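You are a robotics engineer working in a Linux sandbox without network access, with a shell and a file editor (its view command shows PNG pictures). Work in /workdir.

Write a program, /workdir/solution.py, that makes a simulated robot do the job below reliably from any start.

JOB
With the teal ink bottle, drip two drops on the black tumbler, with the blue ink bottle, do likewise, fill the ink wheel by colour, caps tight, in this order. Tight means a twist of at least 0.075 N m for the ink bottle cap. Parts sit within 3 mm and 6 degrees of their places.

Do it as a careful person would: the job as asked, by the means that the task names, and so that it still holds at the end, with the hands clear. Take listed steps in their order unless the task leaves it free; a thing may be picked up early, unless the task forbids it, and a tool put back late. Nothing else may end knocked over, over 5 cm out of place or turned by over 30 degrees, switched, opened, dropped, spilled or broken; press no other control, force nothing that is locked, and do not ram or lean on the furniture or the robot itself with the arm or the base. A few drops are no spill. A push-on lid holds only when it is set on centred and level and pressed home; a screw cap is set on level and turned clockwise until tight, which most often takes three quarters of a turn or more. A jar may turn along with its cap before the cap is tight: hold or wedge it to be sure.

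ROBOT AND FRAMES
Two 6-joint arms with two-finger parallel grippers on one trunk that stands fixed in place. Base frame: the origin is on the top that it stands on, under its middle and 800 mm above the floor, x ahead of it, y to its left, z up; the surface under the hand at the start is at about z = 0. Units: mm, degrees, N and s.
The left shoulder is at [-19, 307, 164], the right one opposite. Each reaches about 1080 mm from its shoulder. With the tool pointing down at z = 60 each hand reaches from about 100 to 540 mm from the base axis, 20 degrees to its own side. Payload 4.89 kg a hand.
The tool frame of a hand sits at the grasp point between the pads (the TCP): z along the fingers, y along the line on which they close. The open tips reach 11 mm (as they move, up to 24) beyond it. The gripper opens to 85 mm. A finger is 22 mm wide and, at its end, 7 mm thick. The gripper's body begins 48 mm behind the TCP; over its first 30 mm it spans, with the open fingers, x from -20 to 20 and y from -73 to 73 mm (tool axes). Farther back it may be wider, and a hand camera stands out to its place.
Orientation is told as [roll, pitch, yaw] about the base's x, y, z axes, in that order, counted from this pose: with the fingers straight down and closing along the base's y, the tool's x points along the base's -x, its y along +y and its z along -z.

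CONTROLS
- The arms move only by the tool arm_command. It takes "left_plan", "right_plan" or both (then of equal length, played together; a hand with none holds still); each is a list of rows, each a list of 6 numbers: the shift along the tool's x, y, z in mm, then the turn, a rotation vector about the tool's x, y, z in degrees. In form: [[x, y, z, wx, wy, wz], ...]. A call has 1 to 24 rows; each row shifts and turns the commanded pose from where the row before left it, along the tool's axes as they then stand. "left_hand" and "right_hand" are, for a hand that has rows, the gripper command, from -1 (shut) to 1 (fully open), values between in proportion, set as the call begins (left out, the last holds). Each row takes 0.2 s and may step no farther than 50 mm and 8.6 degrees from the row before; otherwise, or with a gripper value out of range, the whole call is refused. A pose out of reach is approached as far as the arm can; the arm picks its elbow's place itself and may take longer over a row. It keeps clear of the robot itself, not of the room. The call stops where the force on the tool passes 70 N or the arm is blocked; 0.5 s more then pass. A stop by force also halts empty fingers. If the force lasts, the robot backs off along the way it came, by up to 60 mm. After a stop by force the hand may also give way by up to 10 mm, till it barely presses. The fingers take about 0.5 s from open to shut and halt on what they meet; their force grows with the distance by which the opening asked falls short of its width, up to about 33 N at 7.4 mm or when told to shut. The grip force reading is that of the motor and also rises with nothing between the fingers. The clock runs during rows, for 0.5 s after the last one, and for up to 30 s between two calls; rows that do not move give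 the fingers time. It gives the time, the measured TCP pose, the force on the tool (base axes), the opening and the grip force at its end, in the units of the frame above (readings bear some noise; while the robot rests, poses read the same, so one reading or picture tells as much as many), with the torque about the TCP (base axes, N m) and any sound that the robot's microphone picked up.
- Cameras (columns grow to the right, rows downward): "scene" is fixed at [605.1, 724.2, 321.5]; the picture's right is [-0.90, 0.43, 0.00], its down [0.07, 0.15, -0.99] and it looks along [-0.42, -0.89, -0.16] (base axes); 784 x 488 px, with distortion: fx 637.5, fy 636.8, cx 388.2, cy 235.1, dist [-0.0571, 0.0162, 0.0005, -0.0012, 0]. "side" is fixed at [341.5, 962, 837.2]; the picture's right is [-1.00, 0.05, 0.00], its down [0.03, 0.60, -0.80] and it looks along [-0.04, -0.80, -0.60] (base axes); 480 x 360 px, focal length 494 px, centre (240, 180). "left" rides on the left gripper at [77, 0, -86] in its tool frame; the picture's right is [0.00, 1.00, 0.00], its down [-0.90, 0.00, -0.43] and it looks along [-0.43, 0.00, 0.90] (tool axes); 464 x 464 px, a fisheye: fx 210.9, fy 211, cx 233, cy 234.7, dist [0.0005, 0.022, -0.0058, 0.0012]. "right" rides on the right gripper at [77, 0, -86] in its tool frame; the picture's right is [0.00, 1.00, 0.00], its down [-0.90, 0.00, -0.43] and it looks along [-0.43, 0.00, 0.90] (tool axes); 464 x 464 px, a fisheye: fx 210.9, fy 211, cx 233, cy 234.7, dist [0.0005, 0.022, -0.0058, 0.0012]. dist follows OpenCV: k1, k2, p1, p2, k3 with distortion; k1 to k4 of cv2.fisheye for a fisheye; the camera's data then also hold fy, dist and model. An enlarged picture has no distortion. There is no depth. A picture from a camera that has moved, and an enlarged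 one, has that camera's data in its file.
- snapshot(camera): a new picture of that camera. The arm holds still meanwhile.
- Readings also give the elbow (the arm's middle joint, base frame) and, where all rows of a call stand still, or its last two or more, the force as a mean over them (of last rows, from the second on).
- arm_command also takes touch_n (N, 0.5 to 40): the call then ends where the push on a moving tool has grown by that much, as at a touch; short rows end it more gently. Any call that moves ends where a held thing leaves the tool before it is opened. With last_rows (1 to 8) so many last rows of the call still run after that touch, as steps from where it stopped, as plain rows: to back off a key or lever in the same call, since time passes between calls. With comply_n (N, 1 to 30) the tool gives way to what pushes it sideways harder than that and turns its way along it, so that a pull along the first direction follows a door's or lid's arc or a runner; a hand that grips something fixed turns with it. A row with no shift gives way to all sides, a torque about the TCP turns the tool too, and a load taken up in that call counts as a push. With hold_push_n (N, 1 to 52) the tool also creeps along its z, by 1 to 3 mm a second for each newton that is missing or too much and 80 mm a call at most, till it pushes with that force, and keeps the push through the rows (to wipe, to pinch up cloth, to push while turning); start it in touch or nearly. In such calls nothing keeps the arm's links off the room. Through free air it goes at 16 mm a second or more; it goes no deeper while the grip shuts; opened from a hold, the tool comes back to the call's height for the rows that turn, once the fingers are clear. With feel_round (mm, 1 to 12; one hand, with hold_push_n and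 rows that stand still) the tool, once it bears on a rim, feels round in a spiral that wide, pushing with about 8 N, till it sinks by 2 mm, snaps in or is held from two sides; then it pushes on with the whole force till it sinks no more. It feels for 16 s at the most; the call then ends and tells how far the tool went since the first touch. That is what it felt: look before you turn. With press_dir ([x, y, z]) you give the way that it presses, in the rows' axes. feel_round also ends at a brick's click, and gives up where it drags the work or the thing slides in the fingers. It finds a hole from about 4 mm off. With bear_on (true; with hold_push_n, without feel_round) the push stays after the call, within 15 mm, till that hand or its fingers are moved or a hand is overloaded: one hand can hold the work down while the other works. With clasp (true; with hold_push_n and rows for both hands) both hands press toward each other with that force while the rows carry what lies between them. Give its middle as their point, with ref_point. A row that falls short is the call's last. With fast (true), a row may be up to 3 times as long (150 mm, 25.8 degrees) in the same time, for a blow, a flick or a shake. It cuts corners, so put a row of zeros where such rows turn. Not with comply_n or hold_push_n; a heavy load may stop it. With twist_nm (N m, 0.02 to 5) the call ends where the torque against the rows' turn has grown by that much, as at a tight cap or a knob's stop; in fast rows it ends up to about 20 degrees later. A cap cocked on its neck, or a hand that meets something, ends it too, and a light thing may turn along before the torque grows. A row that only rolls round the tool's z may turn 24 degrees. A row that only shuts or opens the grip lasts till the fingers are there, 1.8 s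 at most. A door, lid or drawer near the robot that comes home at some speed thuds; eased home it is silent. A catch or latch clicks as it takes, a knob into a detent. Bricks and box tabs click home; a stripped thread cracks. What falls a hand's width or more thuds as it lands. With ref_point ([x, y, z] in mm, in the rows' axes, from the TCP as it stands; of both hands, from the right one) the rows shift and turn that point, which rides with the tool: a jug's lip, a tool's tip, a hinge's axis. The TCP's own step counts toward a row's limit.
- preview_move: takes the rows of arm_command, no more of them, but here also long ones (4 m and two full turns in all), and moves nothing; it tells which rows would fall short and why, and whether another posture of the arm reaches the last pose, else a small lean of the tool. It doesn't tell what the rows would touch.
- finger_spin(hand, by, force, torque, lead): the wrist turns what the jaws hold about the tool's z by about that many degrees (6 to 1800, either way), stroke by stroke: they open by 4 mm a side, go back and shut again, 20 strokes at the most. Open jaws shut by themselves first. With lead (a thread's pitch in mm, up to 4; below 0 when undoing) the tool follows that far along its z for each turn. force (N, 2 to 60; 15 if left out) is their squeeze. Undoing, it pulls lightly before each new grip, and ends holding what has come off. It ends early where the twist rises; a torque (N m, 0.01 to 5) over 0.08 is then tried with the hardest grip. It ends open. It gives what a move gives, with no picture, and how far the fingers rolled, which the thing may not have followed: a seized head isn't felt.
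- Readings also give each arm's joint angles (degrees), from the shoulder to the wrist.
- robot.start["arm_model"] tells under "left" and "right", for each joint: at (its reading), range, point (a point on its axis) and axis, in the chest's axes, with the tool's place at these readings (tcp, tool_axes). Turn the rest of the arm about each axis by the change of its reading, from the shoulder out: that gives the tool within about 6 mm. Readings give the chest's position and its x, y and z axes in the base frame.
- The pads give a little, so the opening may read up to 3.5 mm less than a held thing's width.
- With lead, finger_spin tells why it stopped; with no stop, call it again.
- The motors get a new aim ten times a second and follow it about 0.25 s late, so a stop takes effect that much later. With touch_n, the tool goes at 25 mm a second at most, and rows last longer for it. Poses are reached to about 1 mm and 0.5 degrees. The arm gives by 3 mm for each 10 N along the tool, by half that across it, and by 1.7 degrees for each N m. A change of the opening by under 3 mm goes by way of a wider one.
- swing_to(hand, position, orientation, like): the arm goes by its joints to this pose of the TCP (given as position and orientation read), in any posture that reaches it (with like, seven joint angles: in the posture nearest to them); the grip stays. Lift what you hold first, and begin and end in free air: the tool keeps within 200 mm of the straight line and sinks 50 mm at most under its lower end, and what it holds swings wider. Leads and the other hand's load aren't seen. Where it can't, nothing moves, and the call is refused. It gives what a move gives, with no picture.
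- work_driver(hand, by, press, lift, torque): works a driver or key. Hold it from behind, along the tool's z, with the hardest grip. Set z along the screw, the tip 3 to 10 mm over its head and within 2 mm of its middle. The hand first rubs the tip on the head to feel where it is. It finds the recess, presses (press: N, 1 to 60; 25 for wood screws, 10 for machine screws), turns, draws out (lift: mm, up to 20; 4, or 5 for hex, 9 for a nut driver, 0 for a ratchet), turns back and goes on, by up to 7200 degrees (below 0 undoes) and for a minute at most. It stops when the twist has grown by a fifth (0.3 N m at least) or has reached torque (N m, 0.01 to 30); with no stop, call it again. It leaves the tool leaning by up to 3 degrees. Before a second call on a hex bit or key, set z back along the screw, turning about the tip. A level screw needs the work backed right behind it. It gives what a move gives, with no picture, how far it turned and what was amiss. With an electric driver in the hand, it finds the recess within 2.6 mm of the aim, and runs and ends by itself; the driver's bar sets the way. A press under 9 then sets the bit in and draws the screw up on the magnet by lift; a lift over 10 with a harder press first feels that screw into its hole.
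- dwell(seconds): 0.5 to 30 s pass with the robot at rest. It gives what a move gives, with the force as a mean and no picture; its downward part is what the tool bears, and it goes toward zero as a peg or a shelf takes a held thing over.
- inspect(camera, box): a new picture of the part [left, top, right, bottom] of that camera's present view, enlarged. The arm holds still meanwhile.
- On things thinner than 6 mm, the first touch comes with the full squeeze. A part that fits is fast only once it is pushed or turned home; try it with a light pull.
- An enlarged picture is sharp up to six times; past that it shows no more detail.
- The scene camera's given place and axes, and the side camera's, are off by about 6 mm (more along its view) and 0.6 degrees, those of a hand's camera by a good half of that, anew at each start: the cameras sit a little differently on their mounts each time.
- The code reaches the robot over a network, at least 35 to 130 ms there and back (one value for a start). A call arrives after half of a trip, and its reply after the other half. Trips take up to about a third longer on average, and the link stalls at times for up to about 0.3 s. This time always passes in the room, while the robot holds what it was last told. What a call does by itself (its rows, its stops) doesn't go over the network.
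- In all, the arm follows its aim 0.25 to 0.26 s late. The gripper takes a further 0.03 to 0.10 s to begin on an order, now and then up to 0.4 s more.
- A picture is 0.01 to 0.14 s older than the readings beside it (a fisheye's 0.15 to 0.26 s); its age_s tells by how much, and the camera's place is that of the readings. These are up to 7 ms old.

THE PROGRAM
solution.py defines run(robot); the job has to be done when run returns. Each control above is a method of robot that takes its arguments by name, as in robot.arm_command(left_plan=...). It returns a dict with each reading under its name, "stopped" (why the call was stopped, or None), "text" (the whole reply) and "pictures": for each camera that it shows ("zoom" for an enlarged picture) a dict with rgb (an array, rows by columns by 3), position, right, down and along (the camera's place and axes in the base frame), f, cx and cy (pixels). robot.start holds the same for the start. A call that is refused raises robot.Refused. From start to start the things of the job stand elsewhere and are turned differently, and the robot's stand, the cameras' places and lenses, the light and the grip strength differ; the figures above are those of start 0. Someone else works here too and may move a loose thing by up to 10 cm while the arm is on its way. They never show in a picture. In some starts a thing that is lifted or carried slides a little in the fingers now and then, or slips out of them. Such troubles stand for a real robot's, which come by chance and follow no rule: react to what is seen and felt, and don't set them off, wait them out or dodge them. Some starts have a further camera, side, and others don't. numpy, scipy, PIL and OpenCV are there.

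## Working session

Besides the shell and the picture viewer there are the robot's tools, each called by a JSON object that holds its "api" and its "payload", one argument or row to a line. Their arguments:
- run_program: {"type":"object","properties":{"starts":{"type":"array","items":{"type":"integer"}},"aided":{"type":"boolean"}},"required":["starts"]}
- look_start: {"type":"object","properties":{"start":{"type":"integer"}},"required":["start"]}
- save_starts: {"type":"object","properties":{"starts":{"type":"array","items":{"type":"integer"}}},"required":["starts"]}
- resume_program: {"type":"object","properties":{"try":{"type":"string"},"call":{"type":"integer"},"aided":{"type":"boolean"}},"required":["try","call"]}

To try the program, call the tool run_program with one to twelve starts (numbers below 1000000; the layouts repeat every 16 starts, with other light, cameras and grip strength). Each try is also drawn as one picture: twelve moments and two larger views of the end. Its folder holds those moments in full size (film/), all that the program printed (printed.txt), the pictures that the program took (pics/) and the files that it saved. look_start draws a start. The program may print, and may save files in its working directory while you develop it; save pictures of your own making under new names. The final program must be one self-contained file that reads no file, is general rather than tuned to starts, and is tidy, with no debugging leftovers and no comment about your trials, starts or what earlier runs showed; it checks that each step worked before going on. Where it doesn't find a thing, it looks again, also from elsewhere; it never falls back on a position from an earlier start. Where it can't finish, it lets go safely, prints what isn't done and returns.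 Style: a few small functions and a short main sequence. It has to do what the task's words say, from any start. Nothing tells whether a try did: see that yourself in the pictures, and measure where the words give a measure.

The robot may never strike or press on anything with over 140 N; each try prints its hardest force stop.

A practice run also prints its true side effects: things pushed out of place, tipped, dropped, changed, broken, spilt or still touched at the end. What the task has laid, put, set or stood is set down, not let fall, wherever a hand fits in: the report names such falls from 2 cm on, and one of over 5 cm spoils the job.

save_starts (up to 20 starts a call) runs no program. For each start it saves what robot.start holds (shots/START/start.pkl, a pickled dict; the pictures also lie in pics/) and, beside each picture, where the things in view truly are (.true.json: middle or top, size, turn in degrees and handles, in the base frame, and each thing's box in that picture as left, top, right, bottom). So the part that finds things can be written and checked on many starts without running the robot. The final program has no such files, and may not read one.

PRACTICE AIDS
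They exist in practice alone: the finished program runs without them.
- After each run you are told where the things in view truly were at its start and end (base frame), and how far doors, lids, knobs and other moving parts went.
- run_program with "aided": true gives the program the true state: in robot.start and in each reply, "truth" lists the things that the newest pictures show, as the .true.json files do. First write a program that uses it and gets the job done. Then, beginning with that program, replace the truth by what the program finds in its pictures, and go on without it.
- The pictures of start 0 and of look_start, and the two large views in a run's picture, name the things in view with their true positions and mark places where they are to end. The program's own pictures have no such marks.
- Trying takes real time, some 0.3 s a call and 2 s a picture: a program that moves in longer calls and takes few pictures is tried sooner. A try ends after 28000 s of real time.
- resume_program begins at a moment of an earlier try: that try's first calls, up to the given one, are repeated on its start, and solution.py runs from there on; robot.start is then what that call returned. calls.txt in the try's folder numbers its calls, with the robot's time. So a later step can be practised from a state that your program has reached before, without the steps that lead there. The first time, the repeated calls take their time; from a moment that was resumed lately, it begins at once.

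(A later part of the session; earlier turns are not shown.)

```bash
cd /workdir && wc -l src/*.py && cat src/a_head.py src/b_*.py
```

```text
  159 src/a_head.py
  278 src/b_vision.py
  146 src/c_hand.py
  144 src/d_bench.py
  126 src/e_handling.py
  174 src/f_job.py
 1027 total
"""Drip teal and blue ink on the tumbler, fill the ink wheel by colour and screw the caps tight.

The left arm does the work and its hand camera does the looking; the right arm is folded away.
Units are mm, degrees, N and s, in the base frame.
"""
import time
from contextlib import suppress
from dataclasses import dataclass, replace
from functools import partial

import cv2
import numpy as np
from numpy.linalg import norm
from scipy import ndimage
from scipy.optimize import least_squares, linear_sum_assignment
from scipy.spatial.transform import Rotation

UP = np.array([0.0, 0.0, 1.0])
STILL = [0.0] * 6

HUES = dict(gold=37, red=358, orange=19, yellow=47, green=120, teal=180, blue=226, purple=266,
            pink=333)
SHADES = [*HUES, "white"]
COLOURS = SHADES[1:]  # gold has no well
INKS, DROPS = ("teal", "blue"), 2
ATTEMPTS = 10
ATTEMPTS = 4  #DEV

# Things are stacks of cones: (height, radius, height, radius, grey level).
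CAP_SEAT, COLLAR = 56, 13.5
CAP = [(0, 10.6, COLLAR, 10.6, 95), (COLLAR, 6.4, 33.7, 4.9, 55), (34, 3.9, 34, 3.9, 95)]
BODY = [(0, 14.2, 43, 14.2, 230), (43, 14.2, 54, 9, 230), (2, 13.5, 26, 13.5, 170),
        (26, 13.5, 26, 13.5, 120)]
SHAPES = {
    "cap": CAP,
    "capped": BODY + [(a + CAP_SEAT, ra, b + CAP_SEAT, rb, grey) for a, ra, b, rb, grey in CAP],
    "open": BODY + [(54, 8.5, 65, 7.3, 250), (68, 2.8, 78, 2.6, 60), (78, 2.6, 86, 1.6, 60)],
}
# The shares of its outline that show a thing to be there: from afar (lying, standing), from near.
SPOTTED = {"cap": (0.58, 0.48), "capped": (0.46, 0.36), "open": (0.4, 0.32)}
FOUND = {"cap": 0.5, "capped": 0.27, "open": 0.27}
GRIP_HEIGHT = {"cap": 26, "capped": 76, "open": 79}  # of the tool, in a grasp from above
TUMBLER_RADIUS = 37.5
WHEEL_RADIUS, WELL_CIRCLE, WELL_RIM, WELL_FLOOR = 76, 57, 26, 12

# The hand as balls (x, y, z, radius) in its tool frame: fingers, camera, body and wrist.
HAND = np.array([(0, side * y, z, radius) for side in (-1, 1)
                 for y, z, radius in ((20, 8, 11), (26, -18, 15), (40, -45, 18), (45, -70, 20))]
                + [(0, 0, 0, 18), (77, 0, -86, 28), (0, 0, -110, 42), (0, 0, -175, 45),
                   (0, 0, -242, 60)])
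CAMERA_OFFSET, FINGERTIPS = 77, 24
PICTURE_AGE = 0.3  # for so long a picture may still show the arm on its way
AISLE = -20  # the yaw at which a low hand fits between the tumbler and the wheel
CARRY = 190  # at this height of the tool a held bottle clears the others
REACH = 885  # of the left wrist from the arm's base, seen from above
YAWS = np.arange(-200, 91, 10)  # what the left wrist allows all over the table
STATIONS = [((300, 120, 260), 0), ((260, -110, 230), 0), ((260, -330, 230), 30),
            ((370, -320, 230), -180), ((370, -100, 230), -180), ((370, 120, 260), -180)]


class Trouble(Exception):
    """A step went wrong; it may be tried again after a new look at the table."""


@dataclass(eq=False)
class Thing:
    """A bottle or a loose cap: the middle of its underside and the direction of its axis."""
    shape: str
    foot: np.ndarray
    axis: np.ndarray
    colour: str = None
    shades: np.ndarray = None  # how well each of SHADES suits it

    @property
    def radius(self):
        return SHAPES[self.shape][0][1]

    @property
    def length(self):
        return SHAPES[self.shape][-1][2]

    @property
    def stands(self):
        return bool(self.axis[2] > 0.5)

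    @property
    def middle(self):
        return self.at(self.length / 2)

    @property
    def balls(self):
        return np.array([[*self.at(height), radius] for part in SHAPES[self.shape]
                         for height, radius in (part[:2], part[2:4])])

    def at(self, height):
        return self.foot + height * self.axis

    def overlaps(self, other):
        return apart(self.balls[:, None], other.balls).min() < 20


def shape_of(colour):
    return "open" if colour in INKS else "capped"


# ---------------------------------------------------------------- geometry

def heading(degrees):
    angle = np.radians(degrees)
    return np.stack([np.cos(angle), np.sin(angle), 0 * angle], -1)


def bearing(vector):
    return np.degrees(np.arctan2(vector[1], vector[0]))


def wrap(degrees):
    return (degrees + 180) % 360 - 180


def level(point, z):
    return np.array([point[0], point[1], z], float)


def apart(a, b):
    """Distance seen from above."""
    return norm(np.subtract(a, b)[..., :2], axis=-1)


def tool_axes(orientation, roll=0):
    """The tool's axes as columns, for an orientation as read and a further roll about its z."""
    turn = Rotation.from_euler("xyz", orientation, degrees=True)
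    return (turn * Rotation.from_euler("YZ", [180, roll], degrees=True)).as_matrix()


def posed(angles):
    yaw, tilt, roll = angles
    return tool_axes([0, tilt, yaw], roll)


def grid(centre, half, step):
    """A level square of points; rows run along x and columns along y."""
    n = round(half / step)
    x, y = np.mgrid[-n:n + 1, -n:n + 1] * step
    return np.dstack([x, y, 0 * x]) + centre


def spiral(index):
    """Points that cover more and more of the plane round the origin, about 1.8 apart."""
    return np.sqrt(index) * heading(137.5 * index)


def rows_through(poses):
    """The rows of arm_command that lead through a list of (position, axes)."""
    return [[*map(float, a.T @ (q - p)),
             *map(float, Rotation.from_matrix(a.T @ b).as_rotvec(degrees=True))]
            for (p, a), (q, b) in zip(poses, poses[1:])]


# ---------------------------------------------------------------- pictures

class View:
    """A picture of the hand camera, whose pose is corrected by the error of its mount."""

    def __init__(self, picture, mount):
        axes = np.array([picture["right"], picture["down"], picture["along"]], float).T
        self.picture = picture
        self.eye = picture["position"] + axes @ mount[:3]
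        self.axes = axes @ Rotation.from_rotvec(mount[3:], degrees=True).as_matrix()

    def pixel(self, points):
        lens = self.picture
        x, y, z = np.moveaxis((points - self.eye) @ self.axes, -1, 0)
        scale = 1 / np.maximum(z, 1e-3)
        if lens.get("model") == "fisheye":
            off_axis = np.hypot(x, y) + 1e-9
            angle = np.arctan2(off_axis, z)
            scale = angle * np.polyval([*lens["dist"][::-1], 1], angle ** 2) / off_axis
        return np.stack([lens["cx"] + lens["f"] * x * scale,
                         lens["cy"] + lens.get("fy", lens["f"]) * y * scale], -1)

    def colours(self, points):
        """What is seen at a two-dimensional array of points; the table is about (1, 1, 1)."""
        where = (self.pixel(points) - 0.5).astype(np.float32)
        return cv2.remap(self.picture["rgb"], where, None, cv2.INTER_LINEAR,
                         borderMode=cv2.BORDER_REPLICATE)

    def cast(self, points, z):
        """Where the lines of sight through the points meet the height z."""
        rays = points - self.eye
        return self.eye + rays * (z - self.eye[2]) / rays[..., 2:]


def balanced(picture):
    """The picture with its colours divided by that of its bright, grey parts."""
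    rgb = np.asarray(picture["rgb"], np.float32)
    grey = rgb.min(2)
    table = np.median(rgb[grey >= 0.7 * np.percentile(grey, 90)], 0)
    return dict(picture, rgb=rgb / np.maximum(table, 1))


def edges(image, faint, blur=0.7):
    """Gradients of about unit length, and shorter where they are faint."""
    slope = np.dstack(np.gradient(cv2.GaussianBlur(image.astype(np.float32), (0, 0), blur)))
    return slope / np.sqrt((slope ** 2).sum(2, keepdims=True) + faint ** 2)


def agreement(seen, drawn):
    """For each shift of the drawn edges, the share of them that is seen."""
    return cv2.matchTemplate(seen, drawn, cv2.TM_CCORR) / norm(drawn, axis=2).sum()


def peak(scores, step):
    """The best of a square of scores, and its shift from the middle."""
    inner = scores[1:-1, 1:-1]
    i, j = np.add(np.unravel_index(inner.argmax(), inner.shape), 1)
    fine = [np.clip((c - a) / (4 * b - 2 * a - 2 * c + 1e-9), -1, 1)
            for a, b, c in (scores[i - 1:i + 2, j], scores[i, j - 1:j + 2])]
    return float(scores[i, j]), level((np.add([i, j], fine) - len(scores) // 2) * step, 0)


def best(scored):
    return max(scored, key=lambda entry: entry[0])


def shades(rgb):
    """For each pixel, how well each of SHADES suits it."""
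    hue, saturation, value = np.dsplit(cv2.cvtColor(rgb, cv2.COLOR_RGB2HSV), 3)
    vivid = np.clip(5 * saturation - 1, 0, 1) * (saturation * value > 0.08)
    return np.dstack([vivid * np.exp(-(wrap(hue - list(HUES.values())) / 12) ** 2),
                      (saturation < 0.15) & (value > 0.75)])


# ---------------------------------------------------------------- bottles and caps in pictures

def likeness(view, thing, reach, step):
    """How well the thing's outline fits the view, for each shift of it within reach."""
    across = np.cross(thing.axis, [1, 0, 0] if thing.stands else UP)
    rim = heading(np.arange(0, 360, 12))[:, :2] @ [across, np.cross(thing.axis, across)]
    parts = SHAPES[thing.shape]
    outlines = [view.cast(np.r_[thing.at(a) + ra * rim, thing.at(b) + rb * rim],
                          thing.at(thing.length - 15)[2]) for a, ra, b, rb, _ in parts]
    low, high = np.min(outlines, (0, 1)), np.max(outlines, (0, 1))
    middle, n = (low + high) / 2, int((high - low).max() / 2 / step) + 5
    sketch = np.full((2 * n + 1, 2 * n + 1), 255, np.uint8)
    for outline, part in zip(outlines, parts):
        corners = np.int32(((outline - middle)[:, 1::-1] / step + n) * 16 + 0.5)
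        cv2.fillConvexPoly(sketch, cv2.convexHull(corners), part[4], cv2.LINE_AA, 4)
    seen = view.colours(grid(middle, (n + round(reach / step)) * step, step)).mean(2)
    return agreement(edges(seen, 0.055 if step < 1 else 0.03), edges(np.log(np.float32(sketch)), 0.8))


def fit_thing(views, thing, reach, step, turns=()):
    """The score and the pose of the best fit near a guess; a lying thing is also turned."""
    fits = []
    for turn in [0] if thing.stands else turns:
        axis = UP if thing.stands else heading(bearing(thing.axis) + turn)
        foot = thing.middle - axis * thing.length / 2
        guess = Thing(thing.shape, foot, axis)
        score, shift = peak(np.mean([likeness(v, guess, reach, step) for v in views], 0), step)
        guess.foot = foot + shift
        fits.append((score, guess))
    return best(fits)


def fit_closely(view, thing):
    """The score and the exact pose of a thing in an enlarged picture."""
    if thing.stands:
        return fit_thing([view], thing, 18, 0.4)
    _, rough = fit_thing([view], thing, 25, 1.25, range(0, 360, 6))
    return fit_thing([view], rough, 5, 0.4, range(-8, 9, 2))


def nearest_views(views, point):
    """The views from nearby, but for those with the point in a lower corner, behind a finger."""
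    nearest = sorted(views, key=lambda view: apart(view.eye, point))[:4]
    rays = [(level(point, 40) - view.eye) @ view.axes for view in nearest]
    clear = [view for view, (x, y, z) in zip(nearest, rays) if abs(x) < 0.3 * z or y < 0.14 * z]
    return clear if len(clear) > 1 else nearest


def standing_guesses(views):
    """(score, thing) for whatever on the table looks like a standing bottle or cap."""
    xs, ys, half, step = range(90, 600, 60), range(-510, 200, 60), 30, 1.25

    def tile(shape, foot):
        return np.mean([likeness(view, Thing(shape, foot, UP), half, step)[:-1, :-1]
                        for view in nearest_views(views, foot)], 0)

    guesses = []
    for shape in SHAPES:
        scores = np.block([[tile(shape, level((x, y), 0)) for y in ys] for x in xs])
        for cell in np.argwhere((scores == ndimage.maximum_filter(scores, 25)) & (scores > 0.2)):
            foot = level(cell * step + [xs[0] - half, ys[0] - half], 0)
            guesses.append((scores[tuple(cell)], Thing(shape, foot, UP)))
    return guesses


def merit(guess):
    score, thing = guess
    return score - SPOTTED[thing.shape][thing.stands]


def distinct(guesses, caps=np.inf):
    """The guesses that no better one overlaps, best first, with so many caps at the most."""
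    kept = []
    for score, thing in sorted(guesses, key=merit, reverse=True):
        if (caps or thing.shape != "cap") and not any(thing.overlaps(other) for _, other in kept):
            kept.append((score, thing))
            caps -= thing.shape == "cap"
    return kept


def find_things(views, possible, caps):
    """The bottles and caps on the table; what is no good standing thing may be a lying one."""
    guesses = [guess for guess in standing_guesses(views) if possible(guess[1].foot)]
    for _, hint in [guess for guess in distinct(guesses) if merit(guess) < 0.15][:14]:
        for shape in SHAPES:
            lying = Thing(shape, hint.foot, heading(0))
            lying.foot = level(lying.at(-lying.length / 2), lying.radius)
            guesses.append(fit_thing(nearest_views(views, hint.foot), lying, lying.length / 2,
                                     1.25, range(0, 360, 15)))
    for g in distinct(guesses, caps)[:17]: log("guess", merit(g), g[1].shape, g[1].foot, g[1].axis)  #DEV
    return [guess[1] for guess in distinct(guesses, caps) if merit(guess) > 0]


def ink_shades(view, bottle):
    """How well each of SHADES suits a bottle seen from straight above; no colour means white."""
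    if bottle.stands:  # the ink and the stained shoulder show round the cap
        radii = np.arange(10.7, 14.3, 0.3)[:, None, None]
        points = bottle.at(50) + radii * heading(np.arange(0, 360, 3))
    else:
        along, across = np.mgrid[1:54:0.5, -13:13.1:0.5][..., None]
        points = bottle.at(along) + across * np.cross(bottle.axis, UP)
    shares = np.append(shades(view.colours(points)).mean((0, 1))[:-1], 0.01)
    return shares / shares.max()


# ---------------------------------------------------------------- wheel and tumbler in pictures

def rim_centres(pose):
    """The middles of the wells' rims, for a wheel at (x, y, turn)."""
    turns = pose[2] + np.arange(len(COLOURS)) * 360 / len(COLOURS)
    return level(pose, WELL_RIM) + WELL_CIRCLE * heading(turns)


def rim_edges(view, centre, half, step):
    chroma = np.ptp(view.colours(grid(level(centre, WELL_RIM), half, step)), axis=2)
    return edges(np.log(chroma + 0.17), 0.05 + 0.05 * step, 1.2)


def rim_sketch(centres, half, step):
    radius = apart(grid(0, half, step)[:, :, None], centres).min(2)
    outer, inner = (np.clip((edge - radius) / step + 0.5, 0, 1) for edge in (18.6, 16))
    return edges(outer - 0.4 * inner, 5)


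def rough_wheel(views, near, reach):
    """The score and the pose (x, y, turn) of the wheel, in the view that shows it best."""
    sketches = {turn: rim_sketch(rim_centres([0, 0, turn]), 81, 1.5) for turn in range(0, 40, 2)}
    fits = []
    for view in views:
        seen = rim_edges(view, near, 81 + reach, 1.5)
        for turn, sketch in sketches.items():
            score, shift = peak(agreement(seen, sketch), 1.5)
            fits.append((score, level(near + shift, turn)))
    return best(fits)


def seen_rims(view, pose, reach):
    """Where each rim is seen, and a weight that is zero for a hidden one."""
    sketch, centres = rim_sketch(np.zeros((1, 3)), 21, 0.3), rim_centres(pose)
    scores, shifts = zip(*(peak(agreement(rim_edges(view, centre, 21 + reach, 0.3), sketch), 0.3)
                           for centre in centres))
    return centres + shifts, np.clip(np.array(scores) - 0.25, 0, None) * 2


def exact_wheel(view, rough):
    rims, weights = seen_rims(view, rough, 3)
    if np.count_nonzero(weights) < 3:
        raise Trouble("too little of the wheel is in sight")
    return least_squares(lambda pose: ((rim_centres(pose) - rims).T * weights).ravel(), rough,
                         loss="soft_l1", f_scale=0.1).x


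def rim_colours(view, pose):
    """The share of each well's rim (rows) that has each of COLOURS (columns)."""
    points = rim_centres(pose)[:, None] + 17.2 * heading(np.arange(0, 360, 5))
    return shades(view.colours(points)).mean(1)[:, 1:]


def fit_mount(views, pose):
    """The camera's error on its mount and the wheel's pose that make all views agree."""
    sights = []
    for view in views:
        rims, weights = seen_rims(view, level(rough_wheel([view], pose, 30)[1], pose[2]), 6)
        sights.append((view.picture, (rims - view.eye) @ view.axes, weights))

    def misses(x):
        errors = [x[3:6] * 0.2]
        for picture, rays, weights in sights:
            view = View(picture, x[:6])
            rims = view.cast(view.eye + rays @ view.axes.T, WELL_RIM)
            errors.append(((rims - rim_centres(x[6:])).T[:2] * weights).ravel())
        return np.concatenate(errors)

    fit = least_squares(misses, np.r_[np.zeros(6), pose], loss="soft_l1", f_scale=0.2)
    log("mount", fit.x, fit.fun.std(), [w.sum() for *_, w in sights])  #DEV
    if fit.fun.std() > 0.4 or min(np.count_nonzero(weights) for *_, weights in sights) < 6:
        raise Trouble("the views of the wheel do not agree")
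    return fit.x[:6], fit.x[6:]


def find_tumbler(views):
    """The two ends of the tumbler's axis: where the views agree on the widest dark bar."""
    bars = []
    for z in range(56, 140, 4):
        layer = grid([350, 50, z], 400, 2)[100:-100]
        dark = np.sort([view.colours(layer).min(2) for view in views], 0)[-2] < 0.35
        dark = ndimage.binary_opening(ndimage.binary_closing(dark, iterations=3), iterations=8)
        labels, count = ndimage.label(dark)
        for patch in (layer[labels == i + 1] for i in range(count)):
            spread, axes = np.linalg.eigh(np.cov(patch.T))
            width, length = np.sqrt(12 * spread[1:])
            if abs(width / 2 - TUMBLER_RADIUS) < 8 and 170 < length < 260:
                bars.append((len(patch), patch.mean(0) + np.outer([-1, 1], length / 2 * axes[:, 2])))
    if not bars:
        raise Trouble("the tumbler is not in sight")
    return best(bars)[1]


def blueness(view, top):
    """How blue or teal the tumbler's surface is, on a strip across a point on its top."""
    points = grid(0, 27, 0.5)[26:, 32:-32]
    points[..., 2] = np.sqrt(TUMBLER_RADIUS ** 2 - points[..., 0] ** 2) - TUMBLER_RADIUS
    red, _, blue = np.dsplit(cv2.GaussianBlur(view.colours(top + points), (0, 0), 2), 3)
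    return (blue - red) / (blue + red + 0.1)
```

```bash
cd /workdir && cat src/c_*.py
```

```text
# ---------------------------------------------------------------- the arms

class Hand:
    """The left hand and its camera. A pose is a position and the angles (yaw, tilt, roll)."""

    def __init__(self, robot):
        self.robot, self.reading = robot, robot.start
        self.angles = np.array([robot.start["left_orientation"][2], 0.0, 0.0])
        self.held, self.held_width = None, 0  # the held thing is told in the tool frame
        self.mount = np.zeros(6)
        self.lens = robot.start["pictures"]["left"]
        self.lens_pose = self.position, self.axes

    @property
    def position(self):
        return np.array(self.reading["left_position"], float)

    @property
    def axes(self):
        return tool_axes(self.reading["left_orientation"])

    @property
    def width(self):
        return self.reading["left_width"]

    @property
    def squeeze(self):
        return self.reading["left_grip_force"]

    @property
    def slipped(self):
        return self.held and (self.width < self.held_width - 3 or self.squeeze < 1)

    def play(self, rows, width=None, **options):
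        """Run rows; tell whether a touch or twist that was asked for ended them."""
        if width is not None:
            options["left_hand"] = float(np.clip(width / 42.5 - 1, -1, 1))
        for first in range(0, len(rows), 24):
            self.reading = self.robot.arm_command(left_plan=rows[first:first + 24], **options)
            stop = self.reading["stopped"]
            if stop and "asked" not in stop and "feel_round" not in options:
                raise Trouble(stop)
            if self.slipped:
                raise Trouble("a thing has slipped in the fingers")
            if stop:
                return True
        return False

    def move(self, *legs, stride=45, **options):
        """Go through legs of (position, angles) in straight lines, resting at each corner."""
        path = [(self.position, self.angles)]
        for goal, goal_angles in legs:
            start, angles = path[-1]
            turn = np.subtract(goal_angles, angles)
            count = int(max(norm(goal - start) / stride, abs(turn).sum() / 7.5)) + 1
            path += [(start + share * (goal - start), angles + share * turn)
                     for share in [*np.arange(1, count + 1) / count, 1]]
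        poses = [(self.position, self.axes)] + [(point, posed(angles)) for point, angles in path[1:]]
        try:
            self.play(rows_through(poses), **options)
        finally:
            self.angles = min(path[::-1], key=lambda pose: round(10 * norm(posed(pose[1]) - self.axes)))[1]

    def travel(self, goal, angles, height=CARRY, **options):
        """Rise to a safe height, cross over and come down to the goal."""
        if apart(goal, self.position) < 10 and np.allclose(angles, self.angles, atol=2):
            height = goal[2]
        legs = [(level(goal, max(height, goal[2])), angles)]
        if self.position[2] < height - 3:
            legs.insert(0, (level(self.position, height), self.angles))
        if goal[2] < height:
            legs.append((goal, angles))
        self.move(*legs, **options)

    def shift(self, goal, stride=25, **options):
        """Go straight to the goal without turning."""
        count = int(norm(goal - self.position) / stride) + 2
        poses = [(point, self.axes) for point in np.linspace(self.position, goal, count)]
        return self.play(rows_through(poses) + [STILL], **options)

    def settle(self, goal):
        for _ in range(2):
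            if apart(goal, self.position) > 0.7 or abs(goal[2] - self.position[2]) > 3:
                self.shift(goal)

    def sink(self, z, force=3):
        """Go straight down; tell whether something was touched on the way."""
        return self.shift(level(self.position, z), stride=5, touch_n=force)

    def rise(self, z=CARRY):
        if self.position[2] < z - 3:
            self.shift(level(self.position, z))

    def grip(self, width):
        self.play([STILL], width)

    def hold(self, thing):
        """Note how a thing lies in the fingers, which have centred it between them."""
        foot = (thing.foot - self.position) @ self.axes * [1, 0, 1]
        self.held, self.held_width = replace(thing, foot=foot, axis=thing.axis @ self.axes), self.width

    def release(self, play=7):
        self.held = None
        self.grip(self.width + play)

    def glance(self):
        time.sleep(PICTURE_AGE)
        picture = self.robot.snapshot(camera="left")["pictures"]["left"]
        return View(balanced(picture), self.mount)

    def look(self, point, half):
        """An enlarged picture of what lies within half mm of the point."""
        position, axes = self.lens_pose
        lens = View(self.lens, self.mount)
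        point = position + axes @ self.axes.T @ (point - self.position)
        size = half * self.lens["f"] / norm(point - lens.eye)
        middle = np.clip(lens.pixel(point), size, len(self.lens["rgb"]) - size)
        box = [int(edge) for edge in (*(middle - size), *(middle + size))]
        time.sleep(PICTURE_AGE)
        picture = self.robot.inspect(camera="left", box=box)["pictures"]["zoom"]
        return View(balanced(picture), self.mount)


def right_pose(start, joints):
    """The right tool's position and axes for these joint angles, in the chest's axes."""
    model = start["arm_model"]["right"]
    position, axes = np.array(model["tcp"], float), np.array(model["tool_axes"], float).T
    for j in reversed(range(len(joints))):
        turn = Rotation.from_rotvec(np.multiply(model["axis"][j], joints[j] - model["at"][j]),
                                    degrees=True).as_matrix()
        position, axes = turn @ (position - model["point"][j]) + model["point"][j], turn @ axes
    return position, axes


def park_right_arm(robot):
    """Fold the right arm away; its shoulder turns off the table before its upper arm moves."""
    joints = [np.array(robot.dwell(seconds=0.5)["right_joint angles"], float)]
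    turned = [max(joints[0][0], 0), *joints[0][1:]]
    for goal in (turned, [10, -40, 0, 70, 30, 90, 0], [60, -45, 0, 70, 25, 90, 0]):
        joints += list(np.linspace(joints[-1], goal, int(abs(goal - joints[-1]).max() / 3) + 2)[1:])
    rows = rows_through([right_pose(robot.start, angles) for angles in joints])
    for first in range(0, len(rows), 24):
        if robot.arm_command(right_plan=rows[first:first + 24])["stopped"]:
            raise Trouble("the right arm was stopped")
```

```bash
cd /workdir && cat src/d_*.py
```

```text
# ---------------------------------------------------------------- the table

class Bench:
    """What is known of the table, and of the work done on it."""

    def __init__(self, start):
        bases = [start["arm_model"][side]["point"][0] for side in ("left", "right")]
        self.left_base, self.right_base = np.array(bases)
        self.fixtures = [[0, 0, 1000, 45], [30, 0, 60, 50]] + [[x, y, 160, 95] for x, y, _ in bases]
        self.things, self.seated, self.drops, self.tight = [], {}, [], set()
        self.uncapped = list(INKS)
        self.wheel = self.wells = self.tumbler = None

    def bottle(self, colour):
        for thing in self.things:
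            if thing.colour == colour:
                return thing
        raise Trouble(f"the {colour} bottle is not in sight")

    def well(self, colour):
        return level(rim_centres(self.wheel)[self.wells[COLOURS.index(colour)]], WELL_FLOOR)

    def workable(self, point):
        return apart(point, self.wheel) > WHEEL_RADIUS and apart(point, self.left_base) < REACH + 60

    def lean(self, point):
        """The bearing in which the wrist has to stand off a point, or None if it need not."""
        if apart(point, self.right_base) < 145:
            return bearing(point - self.right_base)
        return bearing(self.left_base - point) if apart(point, self.left_base) > REACH else None

    def room(self, position, angles, but=None):
        """The least gap between the hand and anything under or beside it; 10 mm is ample."""
        parts = position + HAND[:, :3] @ posed(angles).T
        others = [thing.balls for thing in [*self.things, *self.seated.values()] if thing is not but]
        balls = np.vstack([self.fixtures, [[x, y, 8, 19] for x, y, _ in rim_centres(self.wheel)],
                           *others])
        above = np.clip(parts[:, 2:] - balls[:, 2], 0, None)
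        gaps = np.hypot(apart(parts[:, None], balls[:, :3]), above) - HAND[:, 3:] - balls[:, 3]
        return min(gaps.min(), REACH + 10 - apart(parts[-1], self.left_base), 10)

    def roomy_angles(self, position, near, yaws=YAWS, tilts=(0,), but=None):
        """The angles that give the hand most room, and of those the nearest to a given yaw."""
        yaws = sorted(yaws, key=lambda yaw: abs(yaw - near))
        return max([(yaw, tilt, 0) for tilt in tilts for yaw in yaws],
                   key=lambda angles: self.room(position, angles, but))

    def free_spot(self, *grasps):
        """A place off the tumbler's parchment with room for each grasp (offset, angles)."""
        middle = level(self.tumbler[0], 0) + [-190, -30, 0]
        spots = sorted(grid(middle, 120, 10)[9:17].reshape(-1, 3), key=partial(apart, middle))
        return max(spots, key=lambda spot: min(self.room(spot + offset, angles)
                                               for offset, angles in grasps))


def hover(hand, point, yaw):
    """Bring the camera straight above the point."""
    hand.travel(level(point, CARRY + 10) + CAMERA_OFFSET * heading(yaw), (yaw, 0, 0))


def calibrate(hand, bench):
    """Learn how the camera sits on the hand by looking at the wheel from all sides."""
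    views = []
    for yaw, offset in ((-180, (0, 60, 160)), (-90, (-60, 0, 240)), (0, (0, 60, 160)),
                        (90, (-60, 0, 160))):
        hand.travel(level(bench.wheel, 0) + offset, (yaw, 0, 0), 160 if views else CARRY)
        views.append(hand.look(level(bench.wheel, WELL_RIM), 95))
    hand.mount, bench.wheel = fit_mount(views, bench.wheel)
    shares = rim_colours(View(views[-1].picture, hand.mount), bench.wheel)
    bench.wells = linear_sum_assignment(shares.T, maximize=True)[1]


def locate_wheel(hand, bench):
    """Find the wheel's pose anew from above, and return that view."""
    hover(hand, bench.wheel, hand.angles[0])
    view = hand.look(level(bench.wheel, WELL_RIM), 105)
    score, rough = rough_wheel([view], bench.wheel, 24)
    if score < 0.15:
        raise Trouble("the wheel is not where it was")
    pose = exact_wheel(view, rough)
    shares = rim_colours(view, pose)
    notches = np.argmax([np.roll(shares, -n, 0)[bench.wells].trace() for n in range(len(shares))])
    bench.wheel = pose + [0, 0, notches * 360 / len(shares)]
    for colour, bottle in bench.seated.items():
        bottle.foot = bench.well(colour)
    log("wheel", score, bench.wheel, seen_rims(view, pose, 3)[1])  #DEV
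    return view


def examine(hand, guess):
    """Look down on what may be a bottle; return it with its shades, or None."""
    hover(hand, guess.at(40), 70)
    view = hand.look(guess.at(45), 38 if guess.stands else 80)
    suits = ink_shades(view, fit_closely(view, guess)[1])
    score, bottle = fit_closely(view, replace(guess, shape=shape_of(SHADES[suits.argmax()])))
    log("colour", guess.foot, score, bottle.foot, ink_shades(view, bottle), bottle.shape, 0)  #DEV
    return replace(bottle, shades=ink_shades(view, bottle)) if score > FOUND[bottle.shape] else None


def identify(hand, guesses, known, wanted):
    """Examine the guesses, but for known bottles, till each wanted colour is seen."""
    bottles = []
    for guess in guesses:
        twins = [old for old in known
                 if old.shape == guess.shape and norm(old.balls - guess.balls, axis=1).max() < 6]
        bottle = replace(twins[0], colour=None) if twins else examine(hand, guess)
        if bottle and not any(bottle.overlaps(other) for other in bottles):
            bottles.append(bottle)
        if {SHADES[bottle.shades.argmax()] for bottle in bottles} >= wanted:
            break
    suits = np.reshape([bottle.shades * 0.98 ** rank for rank, bottle in enumerate(bottles)],
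                       (-1, len(SHADES))) * [shade in wanted for shade in SHADES]
    for i, j in zip(*linear_sum_assignment(suits, maximize=True)):
        if suits[i, j] > 0.25:
            bottles[i].colour, bottles[i].shape = SHADES[j], shape_of(SHADES[j])
    return bottles


def survey(hand, bench, offset):
    """Look the whole table over from two sides."""
    views = []
    for position, yaw in STATIONS:
        hand.travel(position + offset, (yaw, 0, 0), width=85)
        views.append(hand.glance())
    score, wheel = rough_wheel(views, np.array([350, -150, 0]), 350)
    log("survey wheel", score, wheel)  #DEV
    if score < 0.15:
        raise Trouble("the wheel is not in sight")
    bench.wheel = wheel
    if bench.tumbler is None:
        calibrate(hand, bench)
        views = [View(view.picture, hand.mount) for view in views]
        near, far = bench.tumbler = sorted(find_tumbler(views), key=partial(apart, bench.wheel))
        bench.fixtures += [[*point, TUMBLER_RADIUS] for point in np.linspace(near, far, 10)[1:]]
        log("tumbler", near, far)  #DEV
    else:
        locate_wheel(hand, bench)
    complete = {*bench.seated, *(thing.colour for thing in bench.things)} >= {*COLOURS}
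    guesses = find_things(views, bench.workable, len(bench.uncapped))
    caps = [guess for guess in guesses if guess.shape == "cap"]
    bench.things = caps + identify(hand, [guess for guess in guesses if guess not in caps],
                                   bench.things if complete else [], {*SHADES} - {*bench.seated})
```

```bash
cd /workdir && cat src/e_*.py
```

```text
# ---------------------------------------------------------------- taking and setting down

def locate(hand, thing):
    """Find the thing anew, from where the hand is."""
    score, seen = fit_closely(hand.look(thing.middle, 55 if thing.stands else 75), thing)
    log("locate", thing.shape, thing.colour, score, thing.foot, seen.foot, seen.axis)  #DEV
    if score < FOUND[thing.shape] or apart(seen.middle, thing.middle) > 17:
        raise Trouble("a thing is not where it was")
    thing.foot, thing.axis = seen.foot, seen.axis


def approach(hand, thing, yaw, opening):
    hand.travel(level(thing.middle, 135), (yaw, 0, 0), width=opening)
    locate(hand, thing)


def straddle(hand, thing, grasp):
    """Lower the open fingers on both sides of the thing."""
    top = thing.at(thing.length)[2] + (0 if thing.stands else thing.radius)
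    hand.settle(level(grasp, top + 28))
    hand.sink(grasp[2], 5)
    if hand.position[2] > grasp[2] + 4:
        raise Trouble("something is in the way of the fingers")


def lift(hand, bench, thing):
    if hand.width < 13 or hand.squeeze < 2:
        raise Trouble("the fingers have missed")
    hand.hold(thing)
    bench.things.remove(thing)
    hand.rise()


def take(hand, bench, thing, grasp):
    straddle(hand, thing, grasp)
    hand.grip(0)
    lift(hand, bench, thing)


def pick(hand, bench, thing):
    """Lift a thing by its top; one that lies or is hard to reach is first stood in the open."""
    if not thing.stands:
        thing = stand_up(hand, bench, thing)
    elif bench.lean(thing.foot) is not None:
        thing = draw_out(hand, bench, thing)
    height = GRIP_HEIGHT[thing.shape]
    approach(hand, thing, bench.roomy_angles(thing.at(height), hand.angles[0], but=thing)[0], 35)
    take(hand, bench, thing, thing.at(height))


def lower(hand, foot, angles, margin, force=3):
    """Lower the held thing's foot on a point till it touches; tell how far above that it is."""
    goal = foot - posed(angles) @ hand.held.foot
    hand.travel(goal + margin * UP, angles)
    hand.settle(goal + margin * UP)
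    if not hand.sink(goal[2] - 7, force):
        raise Trouble("the held thing has touched nothing")
    return hand.position[2] - goal[2]


def set_down(hand, bench, foot, angles, margin=22):
    """Set the held thing on the table and return it."""
    lower(hand, foot, angles, margin)
    thing = replace(hand.held, foot=foot, axis=hand.axes @ hand.held.axis)
    thing.axis = UP if thing.stands else heading(bearing(thing.axis))
    bench.things.append(thing)
    hand.release(16)
    hand.rise(135)
    return thing


def set_aside(hand, bench, angles, margin=22):
    spot = bench.free_spot((-posed(angles) @ hand.held.foot, angles))
    return set_down(hand, bench, spot, angles, margin)


def draw_out(hand, bench, thing):
    """Take a standing thing with a leaning hand, and set it down within easy reach."""
    hover(hand, thing.foot, 70)
    yaw = bench.lean(thing.foot) - 180
    locate(hand, thing)
    grasp = thing.at(GRIP_HEIGHT[thing.shape] + 2)
    angles = bench.roomy_angles(grasp, yaw, tilts=[-20], but=thing)
    hand.travel(level(grasp, 135), angles, width=35)
    take(hand, bench, thing, grasp)
    return set_aside(hand, bench, angles)


def take_lying(hand, bench, thing):
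    """Lift a lying thing across its thickest part; return the hand's tilt."""
    hover(hand, thing.middle, 70)
    locate(hand, thing)
    grasp = level(thing.at(7 if thing.shape == "cap" else 28), 26)
    yaws = [yaw for yaw in bearing(thing.axis) + np.array([-360, -180, 0, 180])
            if YAWS[0] <= yaw <= YAWS[-1]]
    angles = bench.roomy_angles(grasp, 0, yaws, tilts=(0, 20, -20), but=thing)
    hand.travel(level(grasp, 120), angles, width=2 * thing.radius + 14)
    take(hand, bench, thing, grasp)
    return angles[1]


def stand_up(hand, bench, thing):
    """Lay a lying thing where there is room, take it with a leaning hand and swing it upright."""
    along = 22 if thing.shape == "cap" else 35
    tilt = take_lying(hand, bench, thing)
    lay = (AISLE if hand.held.axis[0] > 0 else AISLE - 180, tilt, 0)
    leaning, upright = (AISLE, -30, 0), (AISLE, 60, 0)
    spot = bench.free_spot((26 * UP, lay), (26 * UP, leaning), (along * UP, upright))
    thing = set_down(hand, bench, level(spot + along * heading(AISLE), thing.radius), lay)
    approach(hand, thing, AISLE, 44)
    hand.move((level(thing.at(along), 135), (bearing(-thing.axis), *leaning[1:])))
    take(hand, bench, thing, level(thing.at(along), 26))
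    return set_down(hand, bench, spot, upright)


def let_go(hand, bench):
    """Free the hand safely, whatever it was doing."""
    hand.held_width = 8
    if hand.slipped or not hand.held:
        hand.release()
    above = level(hand.position, min(max(hand.position[2], CARRY) + 30, 300))
    hand.move((above, hand.angles), (above, hand.angles * [1, 1, 0]))
    if hand.held:
        set_aside(hand, bench, (AISLE, hand.angles[1], 0), 45)
```

```bash
cd /workdir && cat src/f_*.py; cat dev/build.sh dev/wrap.py dev/mock.py
```

```text
# ---------------------------------------------------------------- the steps of the job

def hold_gently(hand):
    """Close on a bottle's body hard enough to lift it and no harder; return the opening asked."""
    opening = 26
    for _ in range(8):
        hand.grip(opening)
        if hand.squeeze < 2.9:
            opening -= 0.4
        elif hand.squeeze > 5.5:
            opening += 0.3
            hand.grip(34)
        else:
            return opening
    raise Trouble("the fingers find no gentle hold")


def squeeze_drop(hand, top, opening):
    """Squeeze little by little till a new blot shows under the nozzle; return the opening asked."""
    before, squeezes = blueness(hand.look(top, 40), top), [hand.squeeze] * 2
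    for opening in np.arange(opening - 0.25, 15, -0.25):
        hand.grip(opening)
        squeezes.append(hand.squeeze)
        if squeezes[-1] > min(squeezes[-3:]) + 1:
            change = (blueness(hand.look(top, 40), top) - before).max()
            log("blot", change, hand.squeeze)  #DEV
            if change > 0.15:
                return opening
    raise Trouble("no drop has come")


def drip(hand, bench, ink):
    """Take the bottle out of the crowd, hold it from the side and turn it over the tumbler."""
    down, side, reach = (AISLE, 0, 0), (AISLE, 70, 0), level(5 * heading(AISLE), 32)
    pick(hand, bench, bench.bottle(ink))
    bottle = set_down(hand, bench, bench.free_spot((reach, side)), down)
    approach(hand, bottle, AISLE, 46)
    hand.move((level(bottle.foot + reach, 125), side))
    straddle(hand, bottle, bottle.foot + reach)
    opening = hold_gently(hand)
    lift(hand, bench, bottle)

    near, far = bench.tumbler
    yaw = bearing(far - near) - 90
    upright, over = (yaw, 70, 0), (yaw, 70, 168)
    while bench.drops.count(ink) < DROPS:
        top = near + (45 + 38 * len(bench.drops)) * heading(yaw + 90) + TUMBLER_RADIUS * UP
        goal = top + level(15 * heading(yaw), 55) - posed(over) @ hand.held.at(bottle.length)
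        if not hand.angles[2]:
            hand.travel(goal + 30 * UP, upright)
        hand.move((goal, over), (goal, over), stride=20)
        opening = squeeze_drop(hand, top, opening)
        bench.drops.append(ink)
    hand.move((hand.position + 30 * UP, upright))
    set_aside(hand, bench, side)


def seat(hand, bench, colour):
    """Stand a bottle in the well of its colour."""
    pick(hand, bench, bench.bottle(colour))
    locate_wheel(hand, bench)
    well = bench.well(colour)
    angles = bench.roomy_angles(well + GRIP_HEIGHT["capped"] * UP, hand.angles[0])
    short = lower(hand, well, angles, 30, force=9)
    log("seat", colour, short)  #DEV
    if short > 9 and short - feel_round(hand) > 9:
        raise Trouble(f"the {colour} bottle does not go into its well")
    bench.seated[colour] = replace(hand.held, foot=well, axis=UP)
    hand.release()


def feel_round(hand):
    """Search for the opening under the held thing; tell how far it has sunk."""
    height = hand.position[2]
    hand.play([STILL] * 2, hold_push_n=8, feel_round=3.5)
    return height - hand.position[2]


def set_cap(hand, bench, colour):
    """Set a loose cap on a bottle in the wheel and start its thread."""
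    caps = [thing for thing in bench.things if thing.shape == "cap"]
    if not caps:
        raise Trouble("no loose cap is in sight")
    pick(hand, bench, caps[0])
    locate_wheel(hand, bench)
    for poke in range(18):
        short = lower(hand, bench.well(colour) + CAP_SEAT * UP + spiral(poke), (YAWS[-1], 0, 0), 40)
        log("cap", colour, short)  #DEV
        if short < COLLAR:  # it has passed the nozzle's tip
            break
    if short > 6 and short - feel_round(hand) > 8:
        raise Trouble("the cap does not go on its neck")
    hand.held, bench.seated[colour].shape = None, "capped"
    bench.uncapped.remove(colour)
    turn(hand, 230, hold_push_n=10)
    hand.release()


def turn(hand, degrees, **options):
    """Turn clockwise about the tool's axis; tell whether the twist asked for was met."""
    yaw = hand.angles[0] - degrees / 2
    try:
        return hand.play([STILL] * 4 + [[0, 0, 0, 0, 0, degrees / 20]] * 20, **options)
    finally:
        hand.angles = np.array([yaw + wrap(hand.reading["left_orientation"][2] - yaw), 0, 0])


def tighten(hand, bench, colour):
    """Bear down on the cap's collar, so that the bottle cannot turn along, and twist the cap."""
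    home = bench.well(colour) + (CAP_SEAT + COLLAR + FINGERTIPS) * UP
    for _ in range(4):
        hand.travel(home + 28 * UP, (YAWS[-1], 0, 0), home[2] + 28, width=24)
        hand.settle(home + 9 * UP)
        hand.grip(15)
        if not hand.sink(home[2] - 6) or hand.position[2] > home[2] + 6:
            raise Trouble(f"the cap of the {colour} bottle is not where it should be")
        hand.grip(0)
        hand.play([STILL] * 3, hold_push_n=40, bear_on=True)
        met = turn(hand, 160, hold_push_n=40, twist_nm=0.13)
        log("tight", colour, met, hand.position[2] - home[2])  #DEV
        down = hand.position[2] < home[2] + 2
        hand.shift(hand.position + 3 * UP, width=24)
        if met and down:
            bench.tight.add(colour)
            return
    raise Trouble(f"the cap of the {colour} bottle does not get tight")


def work(hand, bench):
    """Do what is left of the job."""
    for ink in INKS:
        if bench.drops.count(ink) < DROPS:
            drip(hand, bench, ink)
    for bottle in sorted(bench.things, key=lambda thing: (not thing.stands, -thing.foot[1])):
        if bottle.colour in COLOURS:
            seat(hand, bench, bottle.colour)
    if len(bench.seated) < len(COLOURS):
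        raise Trouble("a bottle is not in sight")
    while bench.uncapped:
        set_cap(hand, bench, bench.uncapped[0])
    locate_wheel(hand, bench)
    for colour in COLOURS:
        if colour not in bench.tight:
            tighten(hand, bench, colour)
    hand.rise()


def undone(bench):
    return ([f"dripping the {ink} ink" for ink in INKS if bench.drops.count(ink) < DROPS]
            + [f"seating the {colour} bottle" for colour in COLOURS if colour not in bench.seated]
            + [f"tightening the {colour} cap" for colour in COLOURS if colour not in bench.tight])


def run(robot):
    robot = Spy(robot)  #DEV
    hand, bench = Hand(robot), Bench(robot.start)
    for attempt in range(ATTEMPTS):
        try:
            if bench.wheel is None:
                hand.travel(np.array([400, 0, 300]), (0, 0, 0), 300)
                park_right_arm(robot)
            survey(hand, bench, 10 * spiral(attempt))
            work(hand, bench)
            break
        except (Trouble, robot.Refused) as trouble:
            print("Trouble:", trouble)
            log("TROUBLE", trouble)  #DEV
            for _ in range(3):
                with suppress(Trouble, robot.Refused):
                    let_go(hand, bench)
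                    break
    print("Not done: " + ", ".join(undone(bench)) if undone(bench) else "Done.")
#!/bin/bash
cd /workdir
if [ "$1" = final ]; then cat src/*.py | grep -v '#DEV' > solution.py; else cat src/*.py dev/wrap.py "$@" > solution.py; fi
python3 -c "import ast;ast.parse(open('/workdir/solution.py').read())"; date

# ---- DEV
import pickle, base64, json, time as _time
np.set_printoptions(suppress=True, linewidth=220, precision=2)
_LOG = []
def log(*a):
    with open('log.txt', 'a') as f:
        print(*[round(float(x), 2) if isinstance(x, (float, np.floating)) else np.array(x) if isinstance(x, list) and x and isinstance(x[0], (float, np.floating)) else x for x in a], file=f)
class Spy:
    def __init__(s, r, n=0): s.r = r; s.start = r.start; s.Refused = r.Refused; s.n = n; s.truth = {}; s.note(r.start)
    def note(s, o):
        if 'truth' in o:
            with open('truth.jsonl', 'a') as f: print(json.dumps([s.n, o['truth']]), file=f)
            s.truth = o['truth']
    def __getattr__(s, name):
        def call(**k):
            o = getattr(s.r, name)(**k); s.n += 1; s.note(o)
            k = {a: len(b) if a.endswith('plan') else round((b + 1) * 42.5, 1) if a.endswith('_hand') else b for a, b in k.items()}
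            if 'left_position' in o:
                log('  #%d' % s.n, name[:5], ' '.join('%s=%s' % (a.replace('left_', ''), b) for a, b in k.items()), 't', o['time_s'], o['left_position'], o['left_orientation'], 'F', o['left_force'], 'M', o['left_moment'][2], 'w', o['left_width'], 'g', o['left_grip_force'], 'q7', o['left_joint angles'][6], 'STOP ' + str(o['stopped'])[:150] if o['stopped'] else '', {a: b for a, b in o.items() if not a.startswith(('left', 'right', 'chest', 'stopped')) and a not in ('text', 'pictures', 'truth', 'time_s', 'arm_model')} or '')
            else: log('  #%d' % s.n, name)
            return o
        return call
# kinematic dry run to catch plain code errors
exec(open('/workdir/dev/off.py').read())
import pickle,types
time.sleep=lambda s:0
start=pickle.load(open('/workdir/shots/12/start.pkl','rb'))
class R:
    class Refused(Exception): pass
    def __init__(s): s.start=start; s.p=np.array(start['left_position'],float); s.a=tool_axes(start['left_orientation']); s.w=85; s.t=0; s.n=0
    def dwell(s,seconds): return start
    def arm_command(s,left_plan=(),right_plan=(),left_hand=None,**o):
        stop=None; s.n+=1
        if left_hand is not None: s.w=(left_hand+1)*42.5
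        for i,r in enumerate(left_plan):
            assert norm(r[:3])<=50 and (norm(r[3:])<=8.6 or not any(r[:5])),r
            if FAIL and np.random.rand()<FAIL: stop='force'; break
            s.p=s.p+s.a@r[:3]; s.a=s.a@Rotation.from_rotvec(r[3:],degrees=True).as_matrix()
        s.t+=0.2*len(left_plan or right_plan)+0.6
        if 'touch_n' in o and s.w<30: stop='asked'; s.p[2]+=6
        if 'twist_nm' in o: stop='asked'
        ori=(Rotation.from_matrix(s.a)*Rotation.from_euler('Y',180,degrees=True).inv()).as_euler('xyz',degrees=True)
        return dict(left_position=s.p,left_orientation=ori,left_width=max(s.w,15),left_grip_force=4+max(26-s.w,0)*3,stopped=stop)
def survey(hand,bench,offset):
    bench.wheel=np.array([416,-200,20.]); bench.wells=np.arange(9); bench.tumbler=[np.array([350,20,96.]),np.array([350,250,96.])]
    bench.things=[Thing('open' if c in INKS else 'capped',np.array([200+60*(i%2),-100-30*i,0.]),UP,c) for i,c in enumerate(COLOURS) if c not in bench.seated]+[Thing('cap',np.array([150,-150-50*i,0.]),UP) for i in (0,1)]
    bench.things[-1].axis=heading(40); bench.things[0].foot[:2]=(180,-400)
def locate_wheel(hand,bench): hover(hand,bench.wheel,hand.angles[0])
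Hand.look=lambda s,p,h:s
def fit_thing(v,t,*a): return 0.7,t
def blueness(h,top): return np.array([h.squeeze//4.5])
def log(*a): pass
Spy=lambda r:r
for FAIL in (0,0.001,0.002,0.002,0.004,0.004):
    r=R(); run(r); print(r.t,r.n)
```

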